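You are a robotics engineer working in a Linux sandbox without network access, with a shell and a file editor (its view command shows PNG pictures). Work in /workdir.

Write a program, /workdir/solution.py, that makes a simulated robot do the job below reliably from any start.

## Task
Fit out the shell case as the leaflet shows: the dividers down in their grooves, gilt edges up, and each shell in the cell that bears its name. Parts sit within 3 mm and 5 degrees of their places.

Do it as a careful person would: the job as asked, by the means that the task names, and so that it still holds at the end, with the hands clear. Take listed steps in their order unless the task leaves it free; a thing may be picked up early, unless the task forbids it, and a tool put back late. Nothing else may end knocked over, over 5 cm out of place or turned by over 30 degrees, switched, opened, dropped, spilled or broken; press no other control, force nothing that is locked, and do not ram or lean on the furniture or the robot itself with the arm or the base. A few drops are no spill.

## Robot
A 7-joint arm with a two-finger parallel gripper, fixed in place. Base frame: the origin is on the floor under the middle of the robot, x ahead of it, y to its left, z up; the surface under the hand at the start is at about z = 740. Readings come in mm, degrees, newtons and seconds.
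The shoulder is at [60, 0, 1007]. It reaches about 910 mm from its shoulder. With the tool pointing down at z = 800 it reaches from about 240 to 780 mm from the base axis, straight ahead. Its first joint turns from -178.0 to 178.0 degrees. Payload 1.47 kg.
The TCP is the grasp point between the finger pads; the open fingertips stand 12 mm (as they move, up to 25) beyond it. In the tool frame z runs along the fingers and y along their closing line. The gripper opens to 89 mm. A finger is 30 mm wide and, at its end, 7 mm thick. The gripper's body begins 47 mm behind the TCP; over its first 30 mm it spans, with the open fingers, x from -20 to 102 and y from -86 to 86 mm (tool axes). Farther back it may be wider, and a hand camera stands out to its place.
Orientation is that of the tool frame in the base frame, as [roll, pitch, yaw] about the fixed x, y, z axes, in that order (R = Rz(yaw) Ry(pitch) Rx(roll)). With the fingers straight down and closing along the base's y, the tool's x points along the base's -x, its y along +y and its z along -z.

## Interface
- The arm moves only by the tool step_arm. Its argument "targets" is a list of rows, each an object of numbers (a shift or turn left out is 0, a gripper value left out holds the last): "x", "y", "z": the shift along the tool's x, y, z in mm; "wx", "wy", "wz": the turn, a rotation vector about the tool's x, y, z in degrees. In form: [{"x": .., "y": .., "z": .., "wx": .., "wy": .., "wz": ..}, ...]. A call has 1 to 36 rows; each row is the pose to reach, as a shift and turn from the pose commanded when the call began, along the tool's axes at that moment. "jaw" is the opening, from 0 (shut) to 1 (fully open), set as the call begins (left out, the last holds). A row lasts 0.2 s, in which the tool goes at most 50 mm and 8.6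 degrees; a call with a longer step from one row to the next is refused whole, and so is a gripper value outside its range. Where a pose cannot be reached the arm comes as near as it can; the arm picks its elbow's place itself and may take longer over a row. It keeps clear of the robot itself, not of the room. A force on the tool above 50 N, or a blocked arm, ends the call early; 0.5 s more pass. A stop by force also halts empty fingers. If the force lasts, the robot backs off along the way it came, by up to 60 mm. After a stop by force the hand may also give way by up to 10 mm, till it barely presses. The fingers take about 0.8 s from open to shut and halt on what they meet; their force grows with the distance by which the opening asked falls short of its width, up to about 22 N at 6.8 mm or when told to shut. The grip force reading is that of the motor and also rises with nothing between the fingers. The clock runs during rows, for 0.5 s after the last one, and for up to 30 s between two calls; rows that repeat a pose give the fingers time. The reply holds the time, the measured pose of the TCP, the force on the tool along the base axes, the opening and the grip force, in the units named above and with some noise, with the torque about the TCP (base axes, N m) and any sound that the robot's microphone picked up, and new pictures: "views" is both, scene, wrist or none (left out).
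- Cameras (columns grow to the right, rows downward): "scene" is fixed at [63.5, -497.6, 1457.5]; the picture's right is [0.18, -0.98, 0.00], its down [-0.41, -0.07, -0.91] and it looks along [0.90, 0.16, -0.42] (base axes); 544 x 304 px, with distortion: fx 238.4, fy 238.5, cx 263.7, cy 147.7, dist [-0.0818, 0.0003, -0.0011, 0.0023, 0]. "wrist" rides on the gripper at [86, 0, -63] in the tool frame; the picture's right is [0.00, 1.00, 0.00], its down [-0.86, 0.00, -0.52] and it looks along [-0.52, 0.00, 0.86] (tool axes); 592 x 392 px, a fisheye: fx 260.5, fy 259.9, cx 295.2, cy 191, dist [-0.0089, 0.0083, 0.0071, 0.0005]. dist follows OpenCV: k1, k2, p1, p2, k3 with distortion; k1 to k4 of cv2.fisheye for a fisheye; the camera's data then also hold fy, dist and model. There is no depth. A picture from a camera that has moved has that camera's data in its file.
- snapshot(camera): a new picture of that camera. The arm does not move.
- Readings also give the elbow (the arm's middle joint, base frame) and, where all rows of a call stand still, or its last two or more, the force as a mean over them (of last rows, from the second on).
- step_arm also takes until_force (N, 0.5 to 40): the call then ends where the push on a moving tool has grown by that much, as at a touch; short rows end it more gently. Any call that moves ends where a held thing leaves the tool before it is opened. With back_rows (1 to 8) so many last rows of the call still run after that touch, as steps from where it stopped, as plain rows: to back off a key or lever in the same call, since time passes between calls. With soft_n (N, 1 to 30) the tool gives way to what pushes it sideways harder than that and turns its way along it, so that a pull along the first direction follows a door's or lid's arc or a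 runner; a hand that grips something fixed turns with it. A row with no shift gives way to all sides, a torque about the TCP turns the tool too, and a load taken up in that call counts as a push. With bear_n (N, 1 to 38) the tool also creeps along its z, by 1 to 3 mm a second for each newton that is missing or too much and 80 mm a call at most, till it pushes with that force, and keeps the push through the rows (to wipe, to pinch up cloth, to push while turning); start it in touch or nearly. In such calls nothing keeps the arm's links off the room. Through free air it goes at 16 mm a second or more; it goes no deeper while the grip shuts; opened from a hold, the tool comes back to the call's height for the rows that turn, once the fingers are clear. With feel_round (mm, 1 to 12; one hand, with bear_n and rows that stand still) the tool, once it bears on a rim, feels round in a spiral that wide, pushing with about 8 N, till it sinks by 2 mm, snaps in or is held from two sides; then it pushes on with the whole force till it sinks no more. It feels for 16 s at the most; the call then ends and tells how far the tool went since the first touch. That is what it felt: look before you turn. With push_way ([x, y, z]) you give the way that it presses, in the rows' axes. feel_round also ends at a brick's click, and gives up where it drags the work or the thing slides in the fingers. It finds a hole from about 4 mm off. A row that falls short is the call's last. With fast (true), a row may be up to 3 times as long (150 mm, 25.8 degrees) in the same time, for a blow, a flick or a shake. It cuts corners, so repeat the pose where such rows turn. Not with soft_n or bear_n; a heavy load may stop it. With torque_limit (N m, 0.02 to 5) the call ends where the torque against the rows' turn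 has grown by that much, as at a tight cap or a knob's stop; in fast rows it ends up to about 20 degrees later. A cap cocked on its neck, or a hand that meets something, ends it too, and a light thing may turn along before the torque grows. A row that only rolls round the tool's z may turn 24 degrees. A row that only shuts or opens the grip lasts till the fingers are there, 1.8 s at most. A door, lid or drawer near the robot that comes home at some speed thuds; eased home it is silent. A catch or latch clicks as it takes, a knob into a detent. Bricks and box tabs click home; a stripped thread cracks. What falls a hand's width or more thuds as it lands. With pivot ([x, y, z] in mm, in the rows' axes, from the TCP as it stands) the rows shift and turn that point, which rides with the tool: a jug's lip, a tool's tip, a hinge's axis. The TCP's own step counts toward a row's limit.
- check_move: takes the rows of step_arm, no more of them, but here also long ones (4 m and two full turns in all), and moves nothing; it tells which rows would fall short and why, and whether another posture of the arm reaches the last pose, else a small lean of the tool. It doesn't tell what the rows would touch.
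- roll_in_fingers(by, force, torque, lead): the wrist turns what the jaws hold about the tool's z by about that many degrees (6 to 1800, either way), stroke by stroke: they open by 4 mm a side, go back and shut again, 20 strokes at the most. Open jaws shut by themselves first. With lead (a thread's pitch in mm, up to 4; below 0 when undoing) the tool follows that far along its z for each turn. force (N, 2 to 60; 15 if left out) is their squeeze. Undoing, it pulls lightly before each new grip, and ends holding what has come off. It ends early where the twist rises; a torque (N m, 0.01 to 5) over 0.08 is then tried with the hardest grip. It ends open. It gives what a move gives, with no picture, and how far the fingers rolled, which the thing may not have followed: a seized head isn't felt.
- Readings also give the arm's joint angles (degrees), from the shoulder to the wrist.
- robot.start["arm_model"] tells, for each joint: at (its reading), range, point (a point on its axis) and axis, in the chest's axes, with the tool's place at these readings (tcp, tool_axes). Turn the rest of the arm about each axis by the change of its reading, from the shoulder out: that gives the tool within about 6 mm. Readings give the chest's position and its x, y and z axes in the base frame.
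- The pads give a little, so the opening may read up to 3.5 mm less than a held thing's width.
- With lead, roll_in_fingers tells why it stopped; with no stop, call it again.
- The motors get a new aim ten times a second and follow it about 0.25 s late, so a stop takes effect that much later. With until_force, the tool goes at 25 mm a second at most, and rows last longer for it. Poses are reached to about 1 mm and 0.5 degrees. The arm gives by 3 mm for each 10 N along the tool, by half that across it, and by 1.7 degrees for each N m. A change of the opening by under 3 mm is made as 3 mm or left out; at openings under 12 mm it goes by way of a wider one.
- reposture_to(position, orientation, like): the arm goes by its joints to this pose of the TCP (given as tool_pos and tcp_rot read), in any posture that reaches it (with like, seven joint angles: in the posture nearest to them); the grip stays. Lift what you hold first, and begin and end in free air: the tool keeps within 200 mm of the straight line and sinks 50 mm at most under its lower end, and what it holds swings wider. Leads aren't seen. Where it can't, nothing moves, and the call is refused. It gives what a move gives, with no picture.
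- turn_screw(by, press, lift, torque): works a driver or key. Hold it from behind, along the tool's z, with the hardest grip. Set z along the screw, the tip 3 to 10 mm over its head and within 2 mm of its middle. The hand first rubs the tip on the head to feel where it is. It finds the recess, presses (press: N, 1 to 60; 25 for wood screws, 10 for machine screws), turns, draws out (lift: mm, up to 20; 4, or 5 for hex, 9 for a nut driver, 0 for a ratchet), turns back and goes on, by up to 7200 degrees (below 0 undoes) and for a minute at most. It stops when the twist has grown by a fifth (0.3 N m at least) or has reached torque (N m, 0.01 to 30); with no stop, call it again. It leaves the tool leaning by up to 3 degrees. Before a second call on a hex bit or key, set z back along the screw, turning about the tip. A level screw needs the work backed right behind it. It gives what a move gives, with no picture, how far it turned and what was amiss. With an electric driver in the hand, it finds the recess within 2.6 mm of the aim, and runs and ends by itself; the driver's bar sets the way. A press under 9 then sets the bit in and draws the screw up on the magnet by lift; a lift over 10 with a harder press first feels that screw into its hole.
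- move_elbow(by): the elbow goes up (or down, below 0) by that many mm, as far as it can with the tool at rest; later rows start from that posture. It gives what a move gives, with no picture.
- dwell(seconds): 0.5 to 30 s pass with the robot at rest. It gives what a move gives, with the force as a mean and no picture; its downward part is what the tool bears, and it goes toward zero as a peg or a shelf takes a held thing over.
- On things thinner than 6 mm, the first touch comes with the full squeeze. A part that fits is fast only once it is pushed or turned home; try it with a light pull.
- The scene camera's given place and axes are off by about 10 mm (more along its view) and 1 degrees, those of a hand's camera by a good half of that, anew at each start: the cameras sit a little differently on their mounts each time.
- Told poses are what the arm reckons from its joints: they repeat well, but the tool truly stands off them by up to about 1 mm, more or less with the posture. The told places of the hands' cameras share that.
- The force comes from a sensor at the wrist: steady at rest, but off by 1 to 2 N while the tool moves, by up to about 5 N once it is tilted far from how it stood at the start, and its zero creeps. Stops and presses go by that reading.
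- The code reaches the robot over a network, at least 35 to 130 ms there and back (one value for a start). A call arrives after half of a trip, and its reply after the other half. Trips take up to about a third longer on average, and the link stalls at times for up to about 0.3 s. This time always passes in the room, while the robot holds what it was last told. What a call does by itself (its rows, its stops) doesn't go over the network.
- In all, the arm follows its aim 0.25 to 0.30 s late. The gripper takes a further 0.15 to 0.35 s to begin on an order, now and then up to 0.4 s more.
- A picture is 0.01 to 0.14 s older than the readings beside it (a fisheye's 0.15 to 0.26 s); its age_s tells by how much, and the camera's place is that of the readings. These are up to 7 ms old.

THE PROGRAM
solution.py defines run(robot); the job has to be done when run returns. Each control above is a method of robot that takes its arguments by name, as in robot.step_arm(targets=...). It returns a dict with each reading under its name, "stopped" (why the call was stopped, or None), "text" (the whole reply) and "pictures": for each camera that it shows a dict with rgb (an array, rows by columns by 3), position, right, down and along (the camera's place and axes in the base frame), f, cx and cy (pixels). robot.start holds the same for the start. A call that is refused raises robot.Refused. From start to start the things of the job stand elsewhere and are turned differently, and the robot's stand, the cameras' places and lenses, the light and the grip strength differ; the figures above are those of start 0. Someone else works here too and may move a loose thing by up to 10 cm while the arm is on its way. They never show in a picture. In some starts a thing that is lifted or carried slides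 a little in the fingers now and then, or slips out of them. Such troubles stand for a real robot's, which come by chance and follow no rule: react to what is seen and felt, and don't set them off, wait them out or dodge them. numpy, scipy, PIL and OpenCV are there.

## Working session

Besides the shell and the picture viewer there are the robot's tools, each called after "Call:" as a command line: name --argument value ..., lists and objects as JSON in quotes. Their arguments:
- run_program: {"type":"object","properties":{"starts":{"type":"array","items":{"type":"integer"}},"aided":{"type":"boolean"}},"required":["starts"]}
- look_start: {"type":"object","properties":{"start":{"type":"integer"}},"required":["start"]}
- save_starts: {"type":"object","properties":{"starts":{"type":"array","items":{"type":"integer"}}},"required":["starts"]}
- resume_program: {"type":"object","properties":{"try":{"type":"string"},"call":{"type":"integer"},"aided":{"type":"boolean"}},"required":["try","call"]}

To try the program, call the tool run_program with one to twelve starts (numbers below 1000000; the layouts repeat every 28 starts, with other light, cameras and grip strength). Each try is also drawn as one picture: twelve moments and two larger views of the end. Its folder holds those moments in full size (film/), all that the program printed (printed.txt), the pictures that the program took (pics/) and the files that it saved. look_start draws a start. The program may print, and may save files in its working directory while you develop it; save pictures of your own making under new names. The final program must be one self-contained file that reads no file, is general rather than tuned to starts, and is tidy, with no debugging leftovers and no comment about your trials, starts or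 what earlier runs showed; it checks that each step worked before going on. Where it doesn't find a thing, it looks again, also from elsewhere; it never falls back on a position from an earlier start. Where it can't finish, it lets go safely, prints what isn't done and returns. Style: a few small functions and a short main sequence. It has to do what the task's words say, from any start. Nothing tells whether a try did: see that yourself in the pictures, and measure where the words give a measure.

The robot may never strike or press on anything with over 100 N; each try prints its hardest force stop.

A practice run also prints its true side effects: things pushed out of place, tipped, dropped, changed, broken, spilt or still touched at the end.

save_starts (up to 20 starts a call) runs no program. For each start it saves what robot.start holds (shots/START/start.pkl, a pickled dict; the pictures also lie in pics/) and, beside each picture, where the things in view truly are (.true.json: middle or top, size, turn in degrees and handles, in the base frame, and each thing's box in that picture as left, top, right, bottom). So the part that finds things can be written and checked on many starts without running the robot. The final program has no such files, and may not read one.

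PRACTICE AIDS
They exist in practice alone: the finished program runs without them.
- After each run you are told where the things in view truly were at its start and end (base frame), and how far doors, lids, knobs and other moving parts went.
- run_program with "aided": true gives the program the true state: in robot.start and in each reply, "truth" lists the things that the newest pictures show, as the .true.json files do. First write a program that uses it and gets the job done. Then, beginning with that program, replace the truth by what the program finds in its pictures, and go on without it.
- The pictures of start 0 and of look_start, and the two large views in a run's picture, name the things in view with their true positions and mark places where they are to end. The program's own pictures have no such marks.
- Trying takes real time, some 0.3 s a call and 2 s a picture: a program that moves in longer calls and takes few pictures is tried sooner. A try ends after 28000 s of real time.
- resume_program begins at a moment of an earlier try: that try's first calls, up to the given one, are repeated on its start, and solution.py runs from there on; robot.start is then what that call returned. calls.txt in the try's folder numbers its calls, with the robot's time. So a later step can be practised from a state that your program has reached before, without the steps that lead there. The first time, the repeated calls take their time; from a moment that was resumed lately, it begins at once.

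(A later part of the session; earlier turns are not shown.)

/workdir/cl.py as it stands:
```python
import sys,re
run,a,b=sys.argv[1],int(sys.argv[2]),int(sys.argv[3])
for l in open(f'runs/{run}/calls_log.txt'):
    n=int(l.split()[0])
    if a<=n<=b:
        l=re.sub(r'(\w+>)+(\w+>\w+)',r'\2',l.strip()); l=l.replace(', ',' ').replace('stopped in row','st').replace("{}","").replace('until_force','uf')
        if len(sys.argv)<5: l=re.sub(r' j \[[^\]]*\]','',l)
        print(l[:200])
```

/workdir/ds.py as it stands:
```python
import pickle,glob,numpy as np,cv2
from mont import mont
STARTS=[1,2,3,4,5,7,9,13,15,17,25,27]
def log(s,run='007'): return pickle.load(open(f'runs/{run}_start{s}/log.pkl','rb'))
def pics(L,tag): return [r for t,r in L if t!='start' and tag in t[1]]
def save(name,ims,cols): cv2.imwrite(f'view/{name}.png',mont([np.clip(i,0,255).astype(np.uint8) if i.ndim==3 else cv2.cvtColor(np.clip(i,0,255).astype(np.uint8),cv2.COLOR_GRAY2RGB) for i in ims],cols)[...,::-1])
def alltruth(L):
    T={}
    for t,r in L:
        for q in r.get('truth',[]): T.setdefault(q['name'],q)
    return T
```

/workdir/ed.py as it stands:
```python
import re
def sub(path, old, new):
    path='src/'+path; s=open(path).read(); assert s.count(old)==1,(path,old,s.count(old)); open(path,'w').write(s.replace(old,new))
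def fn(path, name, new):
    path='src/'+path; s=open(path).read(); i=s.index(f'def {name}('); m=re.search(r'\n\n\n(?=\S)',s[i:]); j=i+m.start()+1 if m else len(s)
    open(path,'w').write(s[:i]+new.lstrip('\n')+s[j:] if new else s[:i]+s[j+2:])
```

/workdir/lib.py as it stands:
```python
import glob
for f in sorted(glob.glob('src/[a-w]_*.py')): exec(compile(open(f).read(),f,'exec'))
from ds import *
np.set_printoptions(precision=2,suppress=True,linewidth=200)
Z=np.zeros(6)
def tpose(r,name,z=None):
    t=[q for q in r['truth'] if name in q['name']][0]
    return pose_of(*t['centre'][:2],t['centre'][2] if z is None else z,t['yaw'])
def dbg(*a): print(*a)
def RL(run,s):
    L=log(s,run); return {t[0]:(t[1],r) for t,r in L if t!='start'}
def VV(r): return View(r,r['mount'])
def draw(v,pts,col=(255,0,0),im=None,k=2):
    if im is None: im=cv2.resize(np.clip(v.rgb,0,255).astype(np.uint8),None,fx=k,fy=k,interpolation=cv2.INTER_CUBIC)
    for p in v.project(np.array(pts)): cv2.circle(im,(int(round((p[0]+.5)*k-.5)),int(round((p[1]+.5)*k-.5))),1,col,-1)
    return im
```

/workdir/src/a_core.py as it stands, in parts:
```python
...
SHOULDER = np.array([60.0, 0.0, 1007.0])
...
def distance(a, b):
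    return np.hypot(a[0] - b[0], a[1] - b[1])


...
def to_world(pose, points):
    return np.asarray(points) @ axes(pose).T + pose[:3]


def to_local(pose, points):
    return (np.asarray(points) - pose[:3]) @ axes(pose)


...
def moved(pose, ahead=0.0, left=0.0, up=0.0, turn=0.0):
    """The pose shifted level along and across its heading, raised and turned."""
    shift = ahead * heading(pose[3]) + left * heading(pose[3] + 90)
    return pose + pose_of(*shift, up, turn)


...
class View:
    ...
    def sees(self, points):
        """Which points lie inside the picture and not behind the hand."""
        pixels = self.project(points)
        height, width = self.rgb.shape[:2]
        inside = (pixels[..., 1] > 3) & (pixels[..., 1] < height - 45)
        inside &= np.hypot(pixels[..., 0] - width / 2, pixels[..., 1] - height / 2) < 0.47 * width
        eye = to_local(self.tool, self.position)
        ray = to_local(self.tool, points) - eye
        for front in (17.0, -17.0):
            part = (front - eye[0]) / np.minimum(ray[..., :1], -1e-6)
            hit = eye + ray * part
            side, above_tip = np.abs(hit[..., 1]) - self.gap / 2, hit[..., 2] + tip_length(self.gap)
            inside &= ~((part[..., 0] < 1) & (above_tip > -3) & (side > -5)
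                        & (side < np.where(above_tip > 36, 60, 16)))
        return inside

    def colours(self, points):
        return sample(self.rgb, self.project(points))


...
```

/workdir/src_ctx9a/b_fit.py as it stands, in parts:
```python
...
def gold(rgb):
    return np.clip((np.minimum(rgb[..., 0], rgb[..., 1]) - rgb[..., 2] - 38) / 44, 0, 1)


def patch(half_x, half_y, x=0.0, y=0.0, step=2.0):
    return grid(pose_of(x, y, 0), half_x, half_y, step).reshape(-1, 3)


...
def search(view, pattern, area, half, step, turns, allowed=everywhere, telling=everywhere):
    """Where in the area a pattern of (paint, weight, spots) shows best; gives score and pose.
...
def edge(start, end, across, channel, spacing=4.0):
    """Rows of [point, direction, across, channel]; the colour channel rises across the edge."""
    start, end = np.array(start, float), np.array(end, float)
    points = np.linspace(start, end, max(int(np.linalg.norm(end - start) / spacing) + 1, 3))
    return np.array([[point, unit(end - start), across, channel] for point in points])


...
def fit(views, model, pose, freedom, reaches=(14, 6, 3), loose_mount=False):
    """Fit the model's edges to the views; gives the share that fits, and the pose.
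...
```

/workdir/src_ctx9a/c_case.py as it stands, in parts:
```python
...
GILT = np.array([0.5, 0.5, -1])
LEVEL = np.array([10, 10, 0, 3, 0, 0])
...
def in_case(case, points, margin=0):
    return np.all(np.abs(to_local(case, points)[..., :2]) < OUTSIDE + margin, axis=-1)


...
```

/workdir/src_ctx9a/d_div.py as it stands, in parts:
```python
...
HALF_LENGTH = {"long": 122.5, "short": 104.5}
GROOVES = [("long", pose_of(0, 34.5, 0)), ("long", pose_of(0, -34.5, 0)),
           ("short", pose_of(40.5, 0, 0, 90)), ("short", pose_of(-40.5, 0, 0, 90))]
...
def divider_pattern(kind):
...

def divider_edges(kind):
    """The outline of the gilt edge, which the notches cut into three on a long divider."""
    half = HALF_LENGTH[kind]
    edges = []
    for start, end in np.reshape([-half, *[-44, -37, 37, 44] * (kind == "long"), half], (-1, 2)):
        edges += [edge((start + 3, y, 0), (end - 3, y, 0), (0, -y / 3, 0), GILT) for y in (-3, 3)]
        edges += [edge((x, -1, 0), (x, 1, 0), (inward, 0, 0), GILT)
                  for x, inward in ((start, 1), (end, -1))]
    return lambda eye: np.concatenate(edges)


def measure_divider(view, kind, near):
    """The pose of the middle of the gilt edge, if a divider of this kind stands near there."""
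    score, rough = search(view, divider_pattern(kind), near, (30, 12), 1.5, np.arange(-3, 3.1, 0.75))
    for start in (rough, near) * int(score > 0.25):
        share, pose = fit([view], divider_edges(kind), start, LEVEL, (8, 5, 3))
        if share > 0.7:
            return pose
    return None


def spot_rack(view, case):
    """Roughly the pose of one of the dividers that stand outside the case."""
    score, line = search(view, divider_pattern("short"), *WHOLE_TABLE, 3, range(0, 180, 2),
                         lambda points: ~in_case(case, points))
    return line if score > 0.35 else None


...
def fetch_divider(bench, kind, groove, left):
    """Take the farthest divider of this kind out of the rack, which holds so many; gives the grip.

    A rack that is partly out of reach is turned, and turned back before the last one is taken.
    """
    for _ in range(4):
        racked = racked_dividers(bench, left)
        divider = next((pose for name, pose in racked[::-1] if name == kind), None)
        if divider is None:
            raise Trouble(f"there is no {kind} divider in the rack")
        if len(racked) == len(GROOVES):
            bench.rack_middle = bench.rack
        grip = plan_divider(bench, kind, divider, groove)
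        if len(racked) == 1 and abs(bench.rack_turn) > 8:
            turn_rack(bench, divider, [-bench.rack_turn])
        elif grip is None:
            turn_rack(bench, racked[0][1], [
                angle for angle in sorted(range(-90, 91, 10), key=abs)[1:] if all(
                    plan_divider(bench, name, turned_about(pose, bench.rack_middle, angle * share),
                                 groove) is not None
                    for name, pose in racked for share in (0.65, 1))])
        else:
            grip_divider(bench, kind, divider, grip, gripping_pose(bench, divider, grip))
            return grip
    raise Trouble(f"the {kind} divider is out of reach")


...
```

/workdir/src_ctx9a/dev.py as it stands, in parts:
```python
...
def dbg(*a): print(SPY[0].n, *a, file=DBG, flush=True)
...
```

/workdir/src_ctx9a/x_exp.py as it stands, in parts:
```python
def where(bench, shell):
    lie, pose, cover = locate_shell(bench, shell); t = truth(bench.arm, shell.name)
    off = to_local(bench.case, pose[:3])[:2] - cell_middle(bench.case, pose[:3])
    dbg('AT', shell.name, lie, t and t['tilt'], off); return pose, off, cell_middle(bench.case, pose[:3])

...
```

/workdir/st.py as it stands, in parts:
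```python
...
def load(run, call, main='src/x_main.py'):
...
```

```bash
cd /workdir && grep -n -i -E "whelk|draw|laid|unload" runs/039_start312/dbg.txt | head -64 | cut -c1-150; grep -h pressed runs/0[23]*/dbg.txt | awk '{print $3}' | sort -n | uniq -c | tr '\n' ';'
```

```text
18:297   laid drop 18.7 met 0.2 [0.2, -0.2, -0.1] 54.4
25:326   laid drop 0.0 met -1.1 [0.0, -0.2, 0.7] 32.0
29:337   draw turn 0 gap 24.4 30.4 h 10.6 [-0.1 -0.2  0.5] 24.4 0
36:363   laid drop 0.0 met -0.9 [0.4, 0.0, 0.2] 16.4
40:378  see whelk [0.69, 0.98, 0.99] [539.5 136.8 740.  531.3]
41:378 LIE whelk upright None
42:385   took whelk turn 180.0 pitch 0 w 29.7 open 39.9 gap 27.6 ground -0.5 [-0.1, -0.4, 0.3]
43:391   laid drop 0.0 met -1.0 [-0.1, -0.3, 0.9] 27.2
44:399  see whelk [0.62, 0.99, 0.99] [662.  301.8 746.7 622.7]
45:399 LIE whelk upright None
46:399 OFF whelk [1.  2.4] -5.7
47:403   draw turn 0 gap 24.7 29.7 h 16.8 [ 0.  -0.3  0.8] 25.2 0
48:404 LOST 672.0 place_shell>draw_shell>open_to [661.8 298.  792.9 -97.3  -0.1   0.1] gap 16.4
49:405 LOST 672.7 attempt>place_shell>draw_shell [661.9 297.9 790.9 -96.3  -0.    0.1] gap 21.2
50:412  see whelk [0.62, 1.0, 0.99] [662.  302.7 746.7 623.1]
51:412 LIE whelk upright None
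52:412 OFF whelk [0.2 2.1] -5.2
53:416   draw turn 0 gap 24.7 29.7 h 17.1 [0.1 0.  0.6] 25.2 0
54:417 LOST 696.5 place_shell>draw_shell>open_to [662.4 299.2 794.5 -96.4  -0.    0.3] gap 13.2
55:425  see whelk [0.63, 1.0, 1.0] [661.7 303.6 746.7 262.6]
56:425 LIE whelk upright None
57:425 OFF whelk [-1.   1.5] -5.7
58:429   draw turn 0 gap 24.7 29.7 h 17.4 [0.  0.  0.2] 24.8 0
59:432   unload 1.2 0.5
60:439  see whelk [0.65, 0.99, 0.99] [661.4 304.1 746.7 260.4]
61:439 LIE whelk upright None
62:439 OFF whelk [-1.3  1.8] -8.0
63:443   draw turn -180 gap 24.7 29.7 h 17.6 [ 0.1 -0.1  0.5] 24.8 0
64:446   unload 1.0 2.7
65:448 LOST 755.5 draw_shell>come_free>withdraw [658.9 298.2 812.3  88.5   0.1  -0. ] gap 20.4
66:453  see whelk [0.63, 0.99, 0.99] [659.9 303.9 746.7 260.7]
67:453 LIE whelk upright None
68:453 OFF whelk [-1.1 -0.1] -7.7
69:457   draw turn 180 gap 21.7 29.7 h 19.2 [ 0.  -0.5  0.7] 21.6 0
70:466  see whelk [0.64, 1.0, 0.99] [660.1 303.8 746.7 261.6]
71:466 LIE whelk upright None
72:466 OFF whelk [-1.2  0.3] -6.8
73:470   draw turn -180 gap 22.7 29.7 h 18.7 [ 0.1 -0.1  0.5] 22.4 0
74:471 LOST 797.7 place_shell>draw_shell>open_to [659.2 299.  789.9  81.6   0.2   0.1] gap 26.4
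75:472 LOST 798.9 attempt>place_shell>draw_shell [659.7 299.4 792.4  82.6   0.2   0. ] gap 19.2
76:479  see whelk [0.65, 1.0, 0.99] [660.3 304.  746.7 260.4]
77:479 LIE whelk upright None
78:479 OFF whelk [-1.4  0.2] -7.9
79:483   draw turn 0 gap 21.7 29.7 h 19.0 [ 0.1 -0.3  0.8] 21.2 0
80:484 LOST 823.7 place_shell>draw_shell>open_to [659.8 299.6 790.2 -99.7  -0.3   0.1] gap 27.2
81:492  see whelk [0.63, 1.0, 1.0] [662.  304.  746.7 260.5]
82:492 LIE whelk upright None
83:492 OFF whelk [-1.4  1.9] -7.7
84:496   draw turn 0 gap 24.7 29.7 h 17.3 [-0.1  0.   0.5] 24.8 0
85:497 LOST 851.7 place_shell>draw_shell>open_to [661.1 299.7 788.2 -99.4  -0.1   0. ] gap 27.6
86:498 LOST 852.8 attempt>place_shell>draw_shell [662.  300.1 792.3 -99.   -0.2   0.3] gap 18.0
87:505  see whelk [0.62, 1.0, 1.0] [662.5 304.8 746.7 260. ]
88:505 LIE whelk upright None
89:505 OFF whelk [-2.   2.5] -8.3
90:509   draw turn 0 gap 24.7 29.7 h 17.2 [0.  0.  0.8] 25.2 0
91:510 LOST 879.1 place_shell>draw_shell>open_to [661.9 300.1 788.5 -99.8  -0.2   0.2] gap 30.0
92:518  see whelk [0.67, 0.99, 1.0] [663.  304.8 746.7 259.5]
93:518 LIE whelk upright None
94:518 OFF whelk [-1.7  1.8] -8.7
95:522   draw turn 0 gap 24.7 29.7 h 18.1 [0.3 0.1 0.1] 24.4 0
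96:531  see whelk [0.61, 0.98, 1.0] [661.8 304.3 746.7 261.6]
97:531 LIE whelk upright None
98:531 OFF whelk [-1.7  1.6] -6.7
99:535   draw turn 0 gap 24.7 29.7 h 16.9 [0.1 0.  1. ] 25.2 0
      4 -2.3;      2 -2.2;      1 -2.1;      1 -1.9;      1 -1.8;      2 -1.6;      2 -1.4;      5 -1.3;      1 -1.2;      4 -1.1;      4 -1.0;      8 -0.9;     11 -0.8;     14 -0.7;     17 -0.6;     22 -0.5;     20 -0.4;     26 -0.3;     32 -0.2;     25 -0.1;      2 -0.0;      7 0.0;     10 0.1;      1 0.2;      6 0.3;      2 0.5;      1 0.6;      1 0.7;      2 0.8;      1 1.0;
```

```bash
cd /workdir && python cl.py 039_start312 379 406; python - <<'E'
import glob,re,collections,numpy as np
D=collections.defaultdict(list)
for d in sorted(glob.glob('runs/0[23][0-9]_start*')):
    try: L=open(d+'/dbg.txt').read().splitlines()
    except: continue
    laid=False
    for l in L:
        if ' laid ' in l: laid=True
        m=re.search(r'OFF (\D+) \[([^\]]*)\] (\S+)',l)
        if m and laid: D[m[1]].append([*map(float,m[2].split()),float(m[3])]); laid=False
np.set_printoptions(precision=1,suppress=True,linewidth=200)
for k,v in D.items():
    v=np.array(v); print(k,len(v),'med',np.median(v,0),'p5',np.percentile(v,5,0),'p95',np.percentile(v,95,0),'n>3',np.sum(np.abs(v[:,2])>3),'n>5',np.sum(np.abs(v[:,2])>5),'shift>2.1',np.sum(np.hypot(v[:,0],v[:,1])>2.1))
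print(np.array(D['whelk']).T)
E
```

```text
379 625.8 take_shell>open_to [473.4 118.4 826.1 16.1 14.9 0.1] e [-0.3 -0.1 -0.5 0.1] F [0.2 -0.2 0.0] [0.02 0.02 0.01] g 39.6 0.1 {'jaw': 0.4477718603496574}
380 627.4 take_shell>travel [534.5 136.8 814.0 -8.6 -0.0 -0.0] e [-0.4 -0.7 0.0 0.1] F [0.0 -0.6 -0.5] [0.08 -0.02 0.0] g 39.6 0.1 
381 628.2 take_shell>travel [534.8 136.9 800.3 -8.6 0.1 -0.0] e [-0.1 -0.6 0.3 0.1] F [0.0 -0.3 0.1] [0.03 -0.02 0.0] g 39.6 0.1 
382 631.0 take_shell>feel_down [534.7 137.4 769.3 -8.6 0.1 -0.0] e [-0.2 -0.1 0.1 0.1] F [0.1 -0.3 0.1] [0.03 0.0 0.0] g 39.6 0.1 {'uf': 3.0}
383 632.9 take_shell>feel_down [534.5 137.1 763.7 -8.6 0.1 -0.0] e [-0.4 -0.4 2.5 0.1] F [-0.1 -0.5 0.3] [0.06 -0.02 0.0] g 39.6 0.0 {'uf': 3.0} st 6: the force on the tool changed by as much a
384 633.7 place_shell>take_shell [534.5 137.1 763.7 -8.6 0.1 -0.0] e [-0.4 -0.4 -0.5 0.1] F [-0.2 -0.4 0.0] [0.05 -0.04 0.0] g 39.6 0.1 
385 635.9 close_on>open_to [534.9 137.6 764.6 -8.6 0.1 -0.0] e [-0.0 0.1 0.4 0.1] F [-0.1 -0.4 0.3] [0.04 -0.01 0.0] g 27.6 21.7 {'jaw': 0.2321659517743932}
386 637.5 place_shell>take_shell [534.8 137.1 812.7 -8.6 0.1 -0.0] e [-0.1 -0.4 -0.3 0.1] F [0.1 -0.2 -0.3] [0.02 0.0 0.0] g 27.6 21.0 
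387 640.9 lay_in_cell>travel [659.1 297.5 813.7 88.4 -0.0 0.0] e [-0.3 -0.4 0.0 -0.0] F [-0.1 -0.3 0.0] [0.02 -0.03 -0.01] g 27.2 21.5 
388 641.9 lay_in_cell>look [659.2 297.3 813.4 88.3 -0.0 0.0] e [-0.1 -0.5 -0.3 -0.1] F [0.0 -0.3 -0.2] [0.03 -0.02 0.0] g 27.2 22.2 
389 642.9 place_shell>lay_in_cell [663.1 297.3 808.8 88.3 -0.0 -0.1] e [0.3 -0.1 1.1 0.0] F [0.2 -0.5 -0.2] [0.07 0.01 0.01] g 27.2 21.4 
390 645.7 lay_in_cell>feel_down [663.2 297.2 776.6 88.3 -0.0 0.0] e [0.4 -0.2 -0.1 0.0] F [0.1 -0.4 -0.1] [0.05 0.01 0.0] g 27.2 21.2 {'uf': 3.0}
391 647.9 lay_in_cell>feel_down [663.3 297.4 770.7 88.3 -0.0 0.0] e [0.5 0.0 2.0 0.0] F [-0.1 -0.3 0.9] [0.04 0.0 0.01] g 27.2 21.5 {'uf': 3.0} st 6: the force on the tool changed by as much a
392 648.7 place_shell>lay_in_cell [661.2 297.3 770.9 88.3 -0.0 -0.1] e [0.5 -0.1 0.2 0.0] F [0.3 -0.2 0.4] [0.06 -0.03 -0.01] g 27.2 21.6 
393 650.2 come_free>open_to [661.2 297.2 770.8 88.3 -0.0 0.0] e [0.5 -0.2 0.1 0.0] F [0.0 -0.3 0.0] [0.04 -0.01 0.0] g 28.8 0.0 {'jaw': 0.32359550561797756}
394 651.7 come_free>withdraw [660.2 297.7 813.9 88.3 0.1 0.0] e [-0.5 0.3 -0.1 0.0] F [0.0 -0.3 -0.2] [0.03 -0.01 0.0] g 28.8 0.2 
395 653.5 locate_shell>open_to [660.7 297.7 814.1 88.3 0.1 0.0] e [0.0 0.3 0.1 0.0] F [0.0 -0.3 -0.1] [0.04 -0.01 0.0] g 88.8 0.1 {'jaw': 1.0}
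396 654.3 look_from>travel [660.4 297.5 848.2 88.4 -0.0 0.0] e [-0.3 0.1 -1.8 0.1] F [0.1 -0.5 -0.6] [0.06 0.01 0.0] g 88.8 0.0 
397 657.1 look_from>travel [600.5 271.9 849.5 26.6 15.1 0.3] e [0.3 -0.2 -0.5 -0.1] F [-0.1 -0.1 -0.1] [0.01 -0.03 0.0] g 88.8 0.1 
398 657.9 look_from>travel [600.6 272.0 827.0 26.8 15.0 -0.0] e [0.4 -0.1 0.1 0.1] F [0.2 -1.2 0.3] [0.13 0.02 0.04] g 88.8 0.1 
399 659.0 look_from>look [600.5 272.0 827.0 26.8 15.0 -0.1] e [0.2 -0.1 0.1 0.0] F [-0.2 -0.3 -0.2] [0.04 -0.05 0.01] g 88.8 0.0 
400 661.3 draw_shell>open_to [600.5 272.0 827.1 26.8 15.0 -0.1] e [0.2 -0.1 0.2 0.0] F [-0.1 -0.2 -0.2] [0.03 -0.03 0.01] g 25.2 0.0 {'jaw': 0.27710977199911235}
401 665.6 draw_shell>travel [661.5 297.3 813.9 -97.6 -0.0 0.1] e [-0.0 0.1 -0.1 -0.3] F [-0.2 -0.6 -0.6] [0.08 -0.03 0.0] g 25.2 0.0 
402 666.4 draw_shell>travel [662.0 297.1 804.4 -97.4 -0.0 0.1] e [0.5 -0.1 0.7 -0.1] F [-0.2 0.0 0.0] [-0.01 -0.05 0.0] g 25.2 0.0 
403 669.6 place_shell>draw_shell [661.8 297.0 788.5 -97.4 -0.0 0.0] e [0.3 -0.1 14.3 -0.1] F [-0.2 -0.3 0.8] [0.02 -0.01 0.0] g 25.2 0.2 {'uf': 2.5} st 13: the force on the tool changed by as much
404 672.0 draw_shell>open_to [661.8 298.0 792.9 -97.3 -0.1 0.1] e [0.3 0.8 4.9 -0.0] F [-0.7 -0.8 2.6] [-0.01 0.03 0.0] g 16.4 3.8 {'jaw': 0.23216595177439328} st 2: the held thing left the tool; the 
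405 672.7 place_shell>draw_shell [661.9 297.9 790.9 -96.3 -0.0 0.1] e [2.3 -0.3 2.9 -4.7] F [0.2 -0.4 0.3] [0.02 -0.01 0.0] g 21.2 0.1  st 2: the held thing left the tool; the commande
406 673.7 come_free>open_to [661.9 298.0 791.0 -96.3 -0.1 0.1] e [0.3 0.9 2.5 1.0] F [0.0 -0.2 -0.1] [0.01 0.01 0.0] g 20.8 0.1 {'jaw': 0.25617977528089886}
turret 31 med [-0.2 -0.2  0.2] p5 [-2.3 -0.9 -0.8] p95 [1.2 0.3 0.8] n>3 0 n>5 0 shift>2.1 3
cowrie 30 med [0.3 3.2 0. ] p5 [-0.8  2.5 -1.7] p95 [1.3 3.9 2. ] n>3 1 n>5 0 shift>2.1 29
urchin 30 med [-0.3  0.5  0.1] p5 [-0.9 -0.8 -0.6] p95 [0.7 1.3 0.8] n>3 0 n>5 0 shift>2.1 0
scallop 29 med [-0.5  1.2  2.1] p5 [-1.3 -0.4  1.1] p95 [0.7 3.9 3.7] n>3 7 n>5 0 shift>2.1 9
olive 30 med [-0.5  0.   0.5] p5 [-1.8 -0.6 -0.5] p95 [2.9 0.6 2.1] n>3 0 n>5 0 shift>2.1 4
starfish 28 med [-1.2  1.6 -0.2] p5 [-3.3  0.3 -1.8] p95 [1.6 4.6 4.5] n>3 4 n>5 1 shift>2.1 18
moon snail 31 med [-0.5  0.2  0. ] p5 [-1.1 -1.1 -2.6] p95 [0.5 1.1 1.1] n>3 1 n>5 0 shift>2.1 0
cockle 32 med [ 0.   0.1 -1.2] p5 [-0.9 -0.9 -2.3] p95 [0.6 1.4 0.1] n>3 0 n>5 0 shift>2.1 1
whelk 29 med [-0.2  1.3  0.3] p5 [-1.1  0.5 -0.4] p95 [1.  2.2 1.5] n>3 2 n>5 2 shift>2.1 4
[[-0.8 -0.2 -1.2  0.1  0.4 -0.3 -0.4 -0.8 -0.9 -0.1 -1.1 -0.5 -0.5 -0.   0.5  0.5  0.3  0.8  1.1  0.4 -1.  -0.1  1.  -0.6 -1.   1.  -0.4 -0.1 -0.8]
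 [ 1.2  1.6  1.1  1.6  1.7  1.3  1.6  1.6  1.3  1.2  1.2  0.7  1.8  1.1  2.1  2.1  1.2  2.2  1.6  1.8  0.9  1.3  2.4  1.4  1.3 -0.2  0.3  1.3  1.2]
 [ 0.3  0.6  0.5  1.4  0.1  0.   0.3  0.5  0.6  0.7 -0.1 -0.  -0.2  0.1 -0.3 -0.  -0.1 -0.3  0.5  0.4 -0.3 -0.  -5.7 -0.4  0.5  1.5  5.7  0.4  1.1]]
```

```bash
cd /workdir && cat > t.py <<'E'
from ed import *
sub('a_core.py','(pixels[..., 1] < height - 45)','(pixels[..., 1] < height - 58)')
fn('d_div.py','divider_edges','''
def gilt_stretches(kind):
    """From where to where the edge is gilt; the notches cut it into three on a long divider."""
    half = HALF_LENGTH[kind]
    return np.reshape([-half, *[-44, -37, 37, 44] * (kind == "long"), half], (-1, 2))


def divider_edges(kind):
    edges = []
    for start, end in gilt_stretches(kind):
        edges += [edge((start + 3, y, 0), (end - 3, y, 0), (0, -y / 3, 0), GILT) for y in (-3, 3)]
        edges += [edge((x, -1, 0), (x, 1, 0), (inward, 0, 0), GILT)
                  for x, inward in ((start, 1), (end, -1))]
    return lambda eye: np.concatenate(edges)


def shows_gilt(view, kind, pose):
    """Whether most of the gilt edge is in view, and begins and ends where it should."""
    line = patch(HALF_LENGTH[kind] + 10, 0, step=1)
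    bounds, points = gilt_stretches(kind).ravel(), to_world(pose, line)
    telling = view.sees(points) & (np.abs(line[:, :1] - bounds).min(axis=1) > 2)
    wrong = (gold(view.colours(points[None])[0]) > 0.3) != np.searchsorted(bounds, line[:, 0]) % 2
    return telling.mean() > 0.5 and np.sum(wrong & telling) < 3
''')
fn('d_div.py','measure_divider','''
def measure_divider(view, kind, near):
    """The pose of the middle of the gilt edge, if a divider of this kind stands near there."""
    score, rough = search(view, divider_pattern(kind), near, (30, 12), 1.5, np.arange(-3, 3.1, 0.75))
    for start in (near, rough) * int(score > 0.25):
        pose = fit([view], divider_edges(kind), start, LEVEL, (8, 5, 3))[1]
        if shows_gilt(view, kind, pose):
            return pose
    return None
''')
E
python t.py; cat > t2.py <<'E'
from lib import *
import pickle,glob,sys,collections
from multiprocessing import Pool
def work(d):
    run,s=d[5:8],int(d.split('start')[1]); out=[]
    try: L=RL(run,s); S=pickle.load(open(d+'/states.pkl','rb'))
    except Exception as e: return []
    for k,(st,r) in L.items():
        if 'racked_dividers' in st and 'seek' not in st:
            v=VV(r); case=np.array(S[k]['case']); line=spot_rack(v,case)
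            if line is None: out.append((d,k,'noline')); continue
            line = search(v, divider_pattern("short"), line, (30, 24), 2, range(-8, 9))[1]
            found=[]
            for slot in range(-3,4):
                for kind in HALF_LENGTH:
                    p=measure_divider(v,kind,moved(line,left=48*slot))
                    if p is not None and not in_case(case,p[:3]): found.append((kind,p))
            found.sort(key=lambda i:distance(i[1],SHOULDER))
            along=[to_local(found[0][1],p[:3])[0] for _,p in found]
            out.append((d,k,''.join(kd[0] for kd,_ in found),round(float(np.ptp(along)),1) if along else 0))
    return out
if __name__=='__main__':
    ds=sorted(glob.glob('runs/036_start*')+glob.glob('runs/039_start*')+glob.glob('runs/027_start*'))
    with Pool(2) as P:
        for o in P.imap(work,ds):
            if o: print(o[0][0][5:],[x[1:] for x in o])
E
time python t2.py
```

```text
027_start114 [(47, 'ssll', 0.3), (86, 'ssl', 0.4), (125, 'ss', 0.1), (187, 'ss', 0.1), (230, 's', 0.0)]
027_start116 [(44, 'ssl', 0.2), (60, 'ssll', 5.4), (123, 'ssl', 2.6), (178, 'ss', 0.2), (234, 'ss', 0.2), (279, 's', 0.0), (295, 's', 0.0)]
027_start118 [(48, 'ssll', 0.2), (60, 'ssl', 0.3), (72, 'ssll', 0.3), (90, 'ssll', 0.3), (102, 'ssll', 0.2), (142, 'ssl', 0.2)]
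027_start119 [(44, 'ssll', 0.8), (85, 'ssl', 0.1), (126, 'ss', 0.2), (167, 's', 0.0)]
027_start120 [(44, 'ssll', 0.6), (103, 'ssl', 1.6), (166, 'ss', 1.1), (215, 's', 0.0)]
027_start121 [(45, 'ssll', 0.7), (86, 'ssl', 0.1), (125, 'ss', 0.1), (168, 's', 0.0)]
027_start122 [(44, 'ssll', 0.3), (90, 'ssl', 0.2), (149, 'ss', 0.0), (188, 's', 0.0)]
027_start123 [(48, 'ssl', 0.3), (96, 'ssl', 0.2), (139, 'ss', 0.1), (181, 's', 0.0)]
027_start124 [(42, 'ssl', 0.2), (86, 'ssl', 0.3), (147, 'ssl', 0.2), (188, 'ss', 0.2), (236, 's', 0.0), (260, 's', 0.0)]
027_start126 [(47, 'ssll', 0.1), (92, 'ssl', 0.1), (147, 'ss', 0.0), (190, 's', 0.0)]
027_start128 [(47, 'ssll', 0.7), (92, 'ssl', 0.2), (135, 'ss', 0.1), (176, 's', 0.0)]
027_start129 [(47, 'ssll', 0.1), (112, 'ssll', 0.7), (159, 'ssl', 0.2), (204, 'ss', 0.0), (262, 'ss', 0.8), (305, 's', 0.0)]
036_start300 [(46, 'ssll', 0.3), (62, 'ssll', 6.2), (101, 'ssl', 2.8), (142, 'ss', 0.8), (179, 's', 0.0), (197, 's', 0.0)]
036_start301 [(46, 'ssll', 1.0), (87, 'ssl', 0.1), (124, 'ss', 0.0), (163, 's', 0.0)]
036_start302 [(47, 'ssll', 0.1), (89, 'ssl', 0.3), (135, 'ss', 0.4), (181, 's', 0.0)]
036_start303 [(51, 'ssll', 0.2), (94, 'ssl', 0.1), (137, 'ss', 0.1), (176, 's', 0.0)]
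036_start304 [(46, 'ssll', 0.3), (91, 'ssl', 0.1), (130, 'ss', 0.0), (187, 'ss', 0.2), (230, 's', 0.0)]
036_start305 [(54, 'ssll', 0.1), (83, 'ssl', 0.1), (87, 'ssl', 0.1), (94, 'ssl', 0.2), (164, 'ssl', 1.1), (207, 'ss', 0.0), (239, 's', 0.0), (245, 's', 0.0), (249, 's', 0.0), (305, 's', 0.0), (311, 's', 0.0), (315, 's', 0.0), (371, 's', 0.0), (377, 's', 0.0), (381, 's', 0.0)]
036_start306 [(48, 'ssll', 0.2), (91, 'ssl', 0.1), (132, 'ss', 0.1), (183, 's', 0.0)]
036_start308 [(48, 'ssll', 0.2), (81, 'ssl', 0.3), (87, 'ssl', 0.1), (91, 'ssl', 0.4), (164, 'ssl', 0.1), (211, 'ss', 0.2), (267, 's', 0.0)]
036_start309 [(48, 'ssll', 0.2), (87, 'ssl', 0.3), (136, 'ss', 0.2), (179, 's', 0.0)]
036_start310 [(48, 'ssll', 0.7), (63, 'ssll', 0.1), (102, 'ssl', 0.3), (141, 'ss', 0.4), (186, 's', 0.0)]
036_start311 [(59, 'ssll', 0.2), (108, 'ssl', 0.4), (151, 'ss', 0.2), (195, 's', 0.0), (199, 's', 0.0), (206, 's', 0.0), (275, 's', 0.0)]
039_start305 [(54, 'ssll', 0.2), (93, 'ssl', 0.2), (136, 'ss', 0.1), (177, 's', 0.0)]
039_start307 [(52, 'ssll', 0.2), (93, 'ssl', 0.1), (134, 'ss', 0.3), (173, 's', 0.0)]
039_start312 [(48, 'ssll', 0.2), (64, 'ssll', 7.5), (111, 'ssl', 3.8), (158, 'ss', 0.1), (203, 's', 0.0), (219, 's', 0.0)]
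039_start313 [(54, 'ssll', 0.4), (98, 'ssl', 0.2), (147, 'ss', 0.1), (192, 's', 0.0)]
039_start314 [(48, 'ssll', 0.5), (91, 'ssl', 0.4), (134, 'ss', 0.4), (173, 's', 0.0)]
039_start315 [(51, 'sll', 0.4), (94, 'ssl', 0.6), (135, 'ss', 0.2), (176, 's', 0.0)]
039_start316 [(48, 'ssll', 0.4), (93, 'ssl', 0.3), (141, 'ss', 0.0), (186, 's', 0.0)]
039_start317 [(46, 'ssll', 0.1), (87, 'ssl', 0.0), (126, 'ss', 0.1), (139, 'ss', 0.0), (152, 'ss', 0.1)]
039_start318 [(48, 'ssll', 0.5), (56, 'ssl', 0.2), (101, 'ssl', 0.6), (107, 'ssl', 0.1), (148, 'ss', 0.2), (187, 's', 0.0)]
039_start319 [(49, 'ssll', 0.2), (94, 'ssl', 0.0), (140, 'ss', 0.1), (180, 's', 0.0)]
039_start320 [(51, 'ssl', 0.1), (167, 'ssl', 0.3), (211, 'ss', 0.1), (253, 's', 0.0)]
039_start321 [(48, 'ssll', 0.8), (56, 'ssll', 0.8), (66, 'sll', 0.2), (108, 'ssl', 0.8), (112, 'ssl', 0.8), (119, 'sl', 0.4), (169, 'ss', 0.7), (173, 'ss', 0.4), (180, 's', 0.0), (227, 's', 0.0)]
real	2m2.862s
user	3m45.384s
sys	0m3.755s
```

```bash
cd /workdir && cat > t.py <<'E'
from lib import *
import pickle
_sg=shows_gilt
def shows_gilt2(view, kind, pose):
    line = patch(HALF_LENGTH[kind] + 10, 0, step=1)
    bounds, points = gilt_stretches(kind).ravel(), to_world(pose, line)
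    telling = view.sees(points) & (np.abs(line[:, :1] - bounds).min(axis=1) > 2)
    g=gold(view.colours(points[None])[0])
    wrong = (g > 0.3) != np.searchsorted(bounds, line[:, 0]) % 2
    if np.sum(wrong&telling)>=3 and np.sum(wrong&telling)<60 or telling.mean()<=.5: print('   ',kind,pose[:2],round(telling.mean(),2),line[wrong&telling,0][:14],np.round(g[wrong&telling][:14],1))
    return _sg(view,kind,pose)
import lib; lib.shows_gilt=shows_gilt2
ims=[]
for run,s,k in (('027',116,44),('027',118,60),('027',123,48),('027',124,42),('039',315,51),('039',320,51),('039',321,66),('039',321,119)):
    L=RL(run,s); S=pickle.load(open(f'runs/{run}_start{s}/states.pkl','rb')); v=VV(L[k][1]); case=np.array(S[k]['case']); line=spot_rack(v,case)
    line = search(v, divider_pattern("short"), line, (30, 24), 2, range(-8, 9))[1]; print(run,s,k); ims.append(v.rgb)
    for slot in range(-3,4):
        for kind in HALF_LENGTH:
            p=measure_divider(v,kind,moved(line,left=48*slot))
            if p is not None: print('  OK',kind,p[:2]); break
save('a',ims,2)
E
python t.py | uniq | cut -c1-200
```

```text
027 116 44
    long [602.05 646.15] 0.46 [] []
    long [602.05 646.14] 0.46 [] []
    short [598.37 648.38] 0.5 [ 34.5  35.5  36.5  37.5  38.5  39.5 107.5 108.5 109.5 110.5 111.5 112.5 113.5 114.5] [0.  0.  0.  0.  0.  0.3 1.  1.  1.  1.  1.  1.  1.  1. ]
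    short [586.77 655.33] 0.56 [20.5 21.5 22.5 23.5 24.5 25.5] [0.1 0.  0.  0.  0.  0.1]
  OK long [576.87 605.34]
    long [551.52 564.65] 0.9 [-119.5 -118.5 -117.5 -116.5 -115.5 -114.5 -113.5 -112.5 -111.5 -110.5 -109.5 -108.5 -107.5 -106.5] [0. 0. 0. 0. 0. 0. 0. 0. 0. 0. 0. 0. 0. 0.]
    long [536.56 573.69] 0.9 [-41.5 -40.5 -39.5  39.5  40.5  41.5  86.5  87.5  88.5  89.5  90.5  91.5  92.5  93.5] [1. 1. 1. 1. 1. 1. 0. 0. 0. 0. 0. 0. 0. 0.]
  OK short [552.19 564.26]
    long [526.96 523.52] 0.9 [-119.5 -118.5 -117.5 -116.5 -115.5 -114.5 -113.5 -112.5 -111.5 -110.5 -109.5 -108.5 -107.5 -106.5] [0. 0. 0. 0. 0. 0. 0. 0. 0. 0. 0. 0. 0. 0.]
    long [511.79 532.71] 0.9 [-41.5 -40.5 -39.5  39.5  40.5  41.5  86.5  87.5  88.5  89.5  90.5  91.5  92.5  93.5] [1. 1. 1. 1. 1. 1. 0. 0. 0. 0. 0. 0. 0. 0.]
  OK short [527.35 523.28]
027 118 60
    long [523.12 403.14] 0.9 [-119.5 -118.5 -117.5 -116.5 -115.5 -114.5 -113.5 -112.5 -111.5 -110.5 -109.5 -108.5 -107.5 -106.5] [0. 0. 0. 0. 0. 0. 0. 0. 0. 0. 0. 0. 0. 0.]
    long [505.13 400.63] 0.9 [-119.5 -118.5 -117.5 -116.5 -115.5 -114.5 -113.5 -112.5 -111.5 -110.5 -109.5 -108.5 -107.5 -106.5] [0. 0. 0. 0. 0. 0. 0. 0. 0. 0. 0. 0. 0. 0.]
  OK short [523.23 403.13]
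    long [516.43 450.73] 0.9 [-119.5 -118.5 -117.5 -116.5 -115.5 -114.5 -113.5 -112.5 -111.5 -110.5 -109.5 -108.5 -107.5 -106.5] [0. 0. 0. 0. 0. 0. 0. 0. 0. 0. 0. 0. 0. 0.]
    long [498.43 448.23] 0.9 [-119.5 -118.5 -117.5 -116.5 -115.5 -114.5 -113.5 -112.5 -111.5 -110.5 -109.5 -108.5 -107.5 -106.5] [0. 0. 0. 0. 0. 0. 0. 0. 0. 0. 0. 0. 0. 0.]
  OK short [516.35 450.73]
    long [509.76 498.15] 0.89 [-52.5 -51.5 -50.5 -49.5 -48.5 -47.5] [0.3 0.3 0.3 0.3 0.2 0.2]
    short [509.82 498.18] 0.96 [-114.5 -113.5 -112.5 -111.5 -110.5 -109.5 -108.5 -107.5  -52.5  -51.5  -50.5  -49.5  -48.5  -47.5] [0.7 0.7 0.7 0.6 0.6 0.5 0.5 0.5 0.3 0.3 0.3 0.3 0.2 0.2]
    short [527.17 500.6 ] 0.96 [-114.5 -113.5 -112.5 -110.5 -108.5 -107.5  -69.5  -68.5  -67.5  -66.5  -65.5  -64.5  -61.5  -60.5] [0.3 0.3 0.3 0.3 0.3 0.3 0.3 0.3 0.3 0.2 0.2 0.3 0.1 0. ]
  OK long [503.22 545.51]
027 123 48
    long [537.3  484.06] 0.45 [] []
    long [537.31 484.05] 0.45 [] []
    short [535.3  484.47] 0.49 [ 36.5  37.5  38.5  39.5  40.5  41.5 107.5 108.5 109.5 110.5 111.5 112.5 113.5 114.5] [0.  0.  0.  0.  0.  0.1 0.9 0.9 0.8 0.9 0.9 1.  0.9 0.9]
    short [519.98 487.54] 0.56 [20.5 21.5 22.5 23.5 24.5 25.5] [0.1 0.  0.  0.  0.  0. ]
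  OK long [527.46 437.08]
    long [517.01 390.33] 0.81 [-41.5 -40.5 -39.5  39.5  40.5  41.5 103.5 104.5 105.5 106.5 107.5 108.5 109.5 110.5] [1. 1. 1. 1. 1. 1. 0. 0. 0. 0. 0. 0. 0. 0.]
    long [535.79 386.48] 0.74 [-41.5 -40.5 -39.5  39.5  40.5  41.5] [1. 1. 1. 1. 1. 1.]
  OK short [518.15 390.11]
    long [507.89 343.37] 0.9 [-119.5 -118.5 -117.5 -116.5 -115.5 -114.5 -113.5 -112.5 -111.5 -110.5 -109.5 -108.5 -107.5 -106.5] [0. 0. 0. 0. 0. 0. 0. 0. 0. 0. 0. 0. 0. 0.]
    long [526.2  339.62] 0.9 [-119.5 -118.5 -117.5 -116.5 -115.5 -114.5 -113.5 -112.5 -111.5 -110.5 -109.5 -108.5 -107.5 -106.5] [0. 0. 0. 0. 0. 0. 0. 0. 0. 0. 0. 0. 0. 0.]
  OK short [508.27 343.28]
027 124 42
    long [508.6  491.42] 0.38 [] []
    long [508.59 491.41] 0.38 [] []
    short [507.53 491.89] 0.4 [ 37.5  38.5  39.5  40.5  41.5 107.5 108.5 109.5 110.5 111.5 112.5 113.5 114.5] [0. 0. 0. 0. 0. 1. 1. 1. 1. 1. 1. 1. 1.]
    short [492.39 496.78] 0.47 [21.5 22.5 23.5 24.5 25.5] [0. 0. 0. 0. 0.]
  OK long [493.16 445.76]
    long [477.75 400.44] 0.9 [-119.5 -118.5 -117.5 -116.5 -115.5 -114.5 -113.5 -112.5 -111.5 -110.5 -109.5 -108.5 -107.5 -106.5] [0. 0. 0. 0. 0. 0. 0. 0. 0. 0. 0. 0. 0. 0.]
    long [460.67 406.14] 0.9 [-41.5 -40.5 -39.5  39.5  40.5  41.5  85.5  86.5  87.5  88.5  89.5  90.5  91.5  92.5] [1. 1. 1. 1. 1. 1. 0. 0. 0. 0. 0. 0. 0. 0.]
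  OK short [478.12 400.32]
    long [463.05 354.92] 0.9 [-119.5 -118.5 -117.5 -116.5 -115.5 -114.5 -113.5 -112.5 -111.5 -110.5 -109.5 -108.5 -107.5 -106.5] [0. 0. 0. 0. 0. 0. 0. 0. 0. 0. 0. 0. 0. 0.]
    long [480.21 349.17] 0.9 [-119.5 -118.5 -117.5 -116.5 -115.5 -114.5 -113.5 -112.5 -111.5 -110.5 -109.5 -108.5 -107.5 -106.5] [0. 0. 0. 0. 0. 0. 0. 0. 0. 0. 0. 0. 0. 0.]
  OK short [462.83 355.  ]
039 315 51
    long [574.94 187.45] 0.65 [-119.5 -118.5 -117.5 -116.5 -115.5 -114.5 -113.5 -112.5 -111.5 -110.5 -109.5 -108.5 -107.5 -106.5] [0. 0. 0. 0. 0. 0. 0. 0. 0. 0. 0. 0. 0. 0.]
    long [556.33 184.79] 0.57 [-105.5 -104.5 -103.5 -102.5 -101.5 -100.5  -99.5  -98.5  -97.5  -96.5  -95.5  -94.5  -93.5  -92.5] [0. 0. 0. 0. 0. 0. 0. 0. 0. 0. 0. 0. 0. 0.]
    short [574.51 187.39] 0.67 [-69.5 -68.5 -67.5 -66.5 -65.5 -64.5 -63.5 -62.5 -61.5 -60.5 -59.5 -58.5 -57.5 -56.5] [0. 0. 0. 0. 0. 0. 0. 0. 0. 0. 0. 0. 0. 0.]
    long [575.13 236.12] 0.9 [-119.5 -118.5 -117.5 -116.5 -115.5 -114.5 -113.5 -112.5  -41.5  -40.5  -39.5   39.5   40.5   41.5] [0. 0. 0. 0. 0. 0. 0. 0. 1. 1. 1. 1. 1. 1.]
    long [585.67 237.65] 0.9 [-41.5 -40.5 -39.5  39.5  40.5  41.5  86.5  87.5  88.5  89.5  90.5  91.5  92.5  93.5] [1.  1.  1.  1.  1.  1.  0.1 0.  0.  0.  0.  0.  0.  0. ]
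  OK short [567.72 235.06]
  OK long [560.55 282.57]
  OK long [553.57 330.08]
039 320 51
    long [508.72 490.58] 0.33 [] []
    long [508.72 490.57] 0.33 [] []
    short [508.41 490.88] 0.33 [ 37.5  38.5  39.5  40.5  41.5  42.5 107.5 108.5 109.5 110.5 111.5 112.5 113.5 114.5] [0.2 0.  0.  0.  0.  0.1 1.  1.  1.  1.  1.  1.  1.  1. ]
    short [492.01 496.25] 0.41 [20.5 21.5 22.5 23.5 24.5 25.5] [0.2 0.  0.  0.  0.  0.1]
  OK long [493.32 445.05]
    long [478.69 399.48] 0.9 [-119.5 -118.5 -117.5 -116.5 -115.5 -114.5 -113.5 -112.5 -111.5 -110.5 -109.5 -108.5 -107.5 -106.5] [0. 0. 0. 0. 0. 0. 0. 0. 0. 0. 0. 0. 0. 0.]
    long [460.48 405.65] 0.9 [-41.5 -40.5 -39.5  39.5  40.5  41.5  85.5  86.5  87.5  88.5  89.5  90.5  91.5  92.5] [1. 1. 1. 1. 1. 1. 0. 0. 0. 0. 0. 0. 0. 0.]
  OK short [477.88 399.76]
    long [463.94 353.95] 0.9 [-119.5 -118.5 -117.5 -116.5 -115.5 -114.5 -113.5 -112.5 -111.5 -110.5 -109.5 -108.5 -107.5 -106.5] [0. 0. 0. 0. 0. 0. 0. 0. 0. 0. 0. 0. 0. 0.]
    long [479.88 348.56] 0.9 [-119.5 -118.5 -117.5 -116.5 -115.5 -114.5 -113.5 -112.5 -111.5 -110.5 -109.5 -108.5 -107.5 -106.5] [0. 0. 0. 0. 0. 0. 0. 0. 0. 0. 0. 0. 0. 0.]
  OK short [462.6  354.41]
039 321 66
    long [545.37 462.84] 0.9 [-119.5 -118.5 -117.5 -116.5 -115.5 -114.5 -113.5 -112.5 -111.5 -110.5 -109.5 -108.5 -107.5 -106.5] [0. 0. 0. 0. 0. 0. 0. 0. 0. 0. 0. 0. 0. 0.]
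    long [562.51 471.27] 0.87 [-41.5 -40.5 -39.5  39.5  40.5  41.5  86.5  87.5  88.5  89.5  90.5  91.5  92.5  93.5] [1. 1. 1. 1. 1. 1. 0. 0. 0. 0. 0. 0. 0. 0.]
  OK short [545.95 463.13]
    long [524.39 505.87] 0.76 [-104.5 -103.5 -102.5 -101.5 -100.5  -99.5  -98.5  -97.5  -96.5  -95.5  -94.5  -93.5  -92.5  -91.5] [0. 0. 0. 0. 0. 0. 0. 0. 0. 0. 0. 0. 0. 0.]
    long [507.97 497.82] 0.72 [-86.5 -85.5 -84.5 -83.5 -82.5 -81.5 -80.5 -79.5 -78.5 -77.5 -76.5 -75.5 -74.5 -73.5] [0. 0. 0. 0. 0. 0. 0. 0. 0. 0. 0. 0. 0. 0.]
    short [524.12 505.74] 0.89 [-101.5 -100.5  -99.5  -98.5  -97.5  -96.5  -95.5  -94.5  -93.5  -92.5  -91.5  -90.5  -89.5] [0.  0.  0.  0.  0.  0.  0.  0.  0.  0.  0.  0.  0.1]
  OK long [503.89 549.08]
  OK long [483.06 591.68]
039 321 119
    long [547.22 463.66] 0.9 [-119.5 -118.5 -117.5 -116.5 -115.5 -114.5 -113.5 -112.5 -111.5 -110.5 -109.5 -108.5 -107.5 -106.5] [0. 0. 0. 0. 0. 0. 0. 0. 0. 0. 0. 0. 0. 0.]
    long [529.71 455.07] 0.87 [-119.5 -118.5 -117.5 -116.5 -115.5 -114.5 -113.5 -112.5 -111.5 -110.5 -109.5 -108.5 -107.5 -106.5] [0. 0. 0. 0. 0. 0. 0. 0. 0. 0. 0. 0. 0. 0.]
  OK short [546.05 463.08]
    long [526.26 506.63] 0.73 [-105.5 -104.5 -103.5 -102.5 -101.5 -100.5  -99.5  -98.5  -97.5  -96.5  -95.5  -94.5  -93.5  -92.5] [0. 0. 0. 0. 0. 0. 0. 0. 0. 0. 0. 0. 0. 0.]
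    long [508.28 497.8 ] 0.68 [-85.5 -84.5 -83.5 -82.5 -81.5 -80.5 -79.5 -78.5 -77.5 -76.5 -75.5 -74.5 -73.5 -72.5] [0. 0. 0. 0. 0. 0. 0. 0. 0. 0. 0. 0. 0. 0.]
    short [524.42 505.73] 0.85 [-101.5 -100.5  -99.5  -98.5  -97.5  -96.5  -95.5  -94.5  -93.5  -92.5  -91.5  -90.5  -89.5  -88.5] [0. 0. 0. 0. 0. 0. 0. 0. 0. 0. 0. 0. 0. 0.]
  OK long [504.35 549.01]
```

```bash
cd /workdir && cat > t.py <<'E'
from ed import *
fn('d_div.py','shows_gilt','''
def shows_gilt(view, kind, pose):
    """Whether the gilt edge is in view, and begins and ends where it should."""
    line = patch(HALF_LENGTH[kind] + 10, 0, step=1)
    bounds, points = gilt_stretches(kind).ravel(), to_world(pose, line)
    colours = view.colours(points[None])[0]
    telling = view.sees(points) & (np.abs(line[:, :1] - bounds).min(axis=1) > 2)
    telling &= ndimage.minimum_filter1d(colours.max(axis=1), 9) > 35
    wrong = np.where(np.searchsorted(bounds, line[:, 0]) % 2, gold(colours) < 0.1, gold(colours) > 0.5)
    return telling.mean() > 0.3 and np.sum(wrong & telling) < 3
''')
sub('d_div.py','''        if len(racked) == len(GROOVES):
            bench.rack_middle = bench.rack
''','''        if left == len(GROOVES):
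            bench.rack_middle = middle_of_rack(bench, racked)
''')
E
python t.py; cat > t.py <<'E'
from lib import *
import pickle
for run,s,k in (('027',116,44),('027',118,60),('027',123,48),('027',124,42),('039',315,51),('039',320,51),('039',321,66),('039',321,119)):
    L=RL(run,s); S=pickle.load(open(f'runs/{run}_start{s}/states.pkl','rb')); v=VV(L[k][1]); case=np.array(S[k]['case']); line=spot_rack(v,case)
    line = search(v, divider_pattern("short"), line, (30, 24), 2, range(-8, 9))[1]; o=[]
    for slot in range(-3,4):
        for kind in HALF_LENGTH:
            p=measure_divider(v,kind,moved(line,left=48*slot))
            if p is not None: o.append((kind,np.round(p[:2]).tolist()))
    print(run,s,k,o)
E
python t.py
```

```text
027 116 44 [('long', [602.0, 646.0]), ('long', [577.0, 605.0]), ('short', [552.0, 564.0]), ('short', [527.0, 523.0])]
027 118 60 [('short', [523.0, 403.0]), ('short', [516.0, 451.0]), ('long', [510.0, 498.0]), ('long', [503.0, 546.0])]
027 123 48 [('long', [537.0, 484.0]), ('long', [527.0, 437.0]), ('short', [518.0, 390.0]), ('short', [508.0, 343.0])]
027 124 42 [('long', [509.0, 491.0]), ('long', [493.0, 446.0]), ('short', [478.0, 400.0]), ('short', [463.0, 355.0])]
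039 315 51 [('short', [575.0, 187.0]), ('short', [568.0, 235.0]), ('long', [561.0, 283.0]), ('long', [554.0, 330.0])]
039 320 51 [('long', [509.0, 491.0]), ('long', [493.0, 445.0]), ('short', [478.0, 400.0]), ('short', [463.0, 354.0])]
039 321 66 [('short', [546.0, 463.0]), ('short', [524.0, 506.0]), ('long', [504.0, 549.0]), ('long', [483.0, 592.0])]
039 321 119 [('short', [546.0, 463.0]), ('short', [524.0, 506.0]), ('long', [504.0, 549.0])]
```

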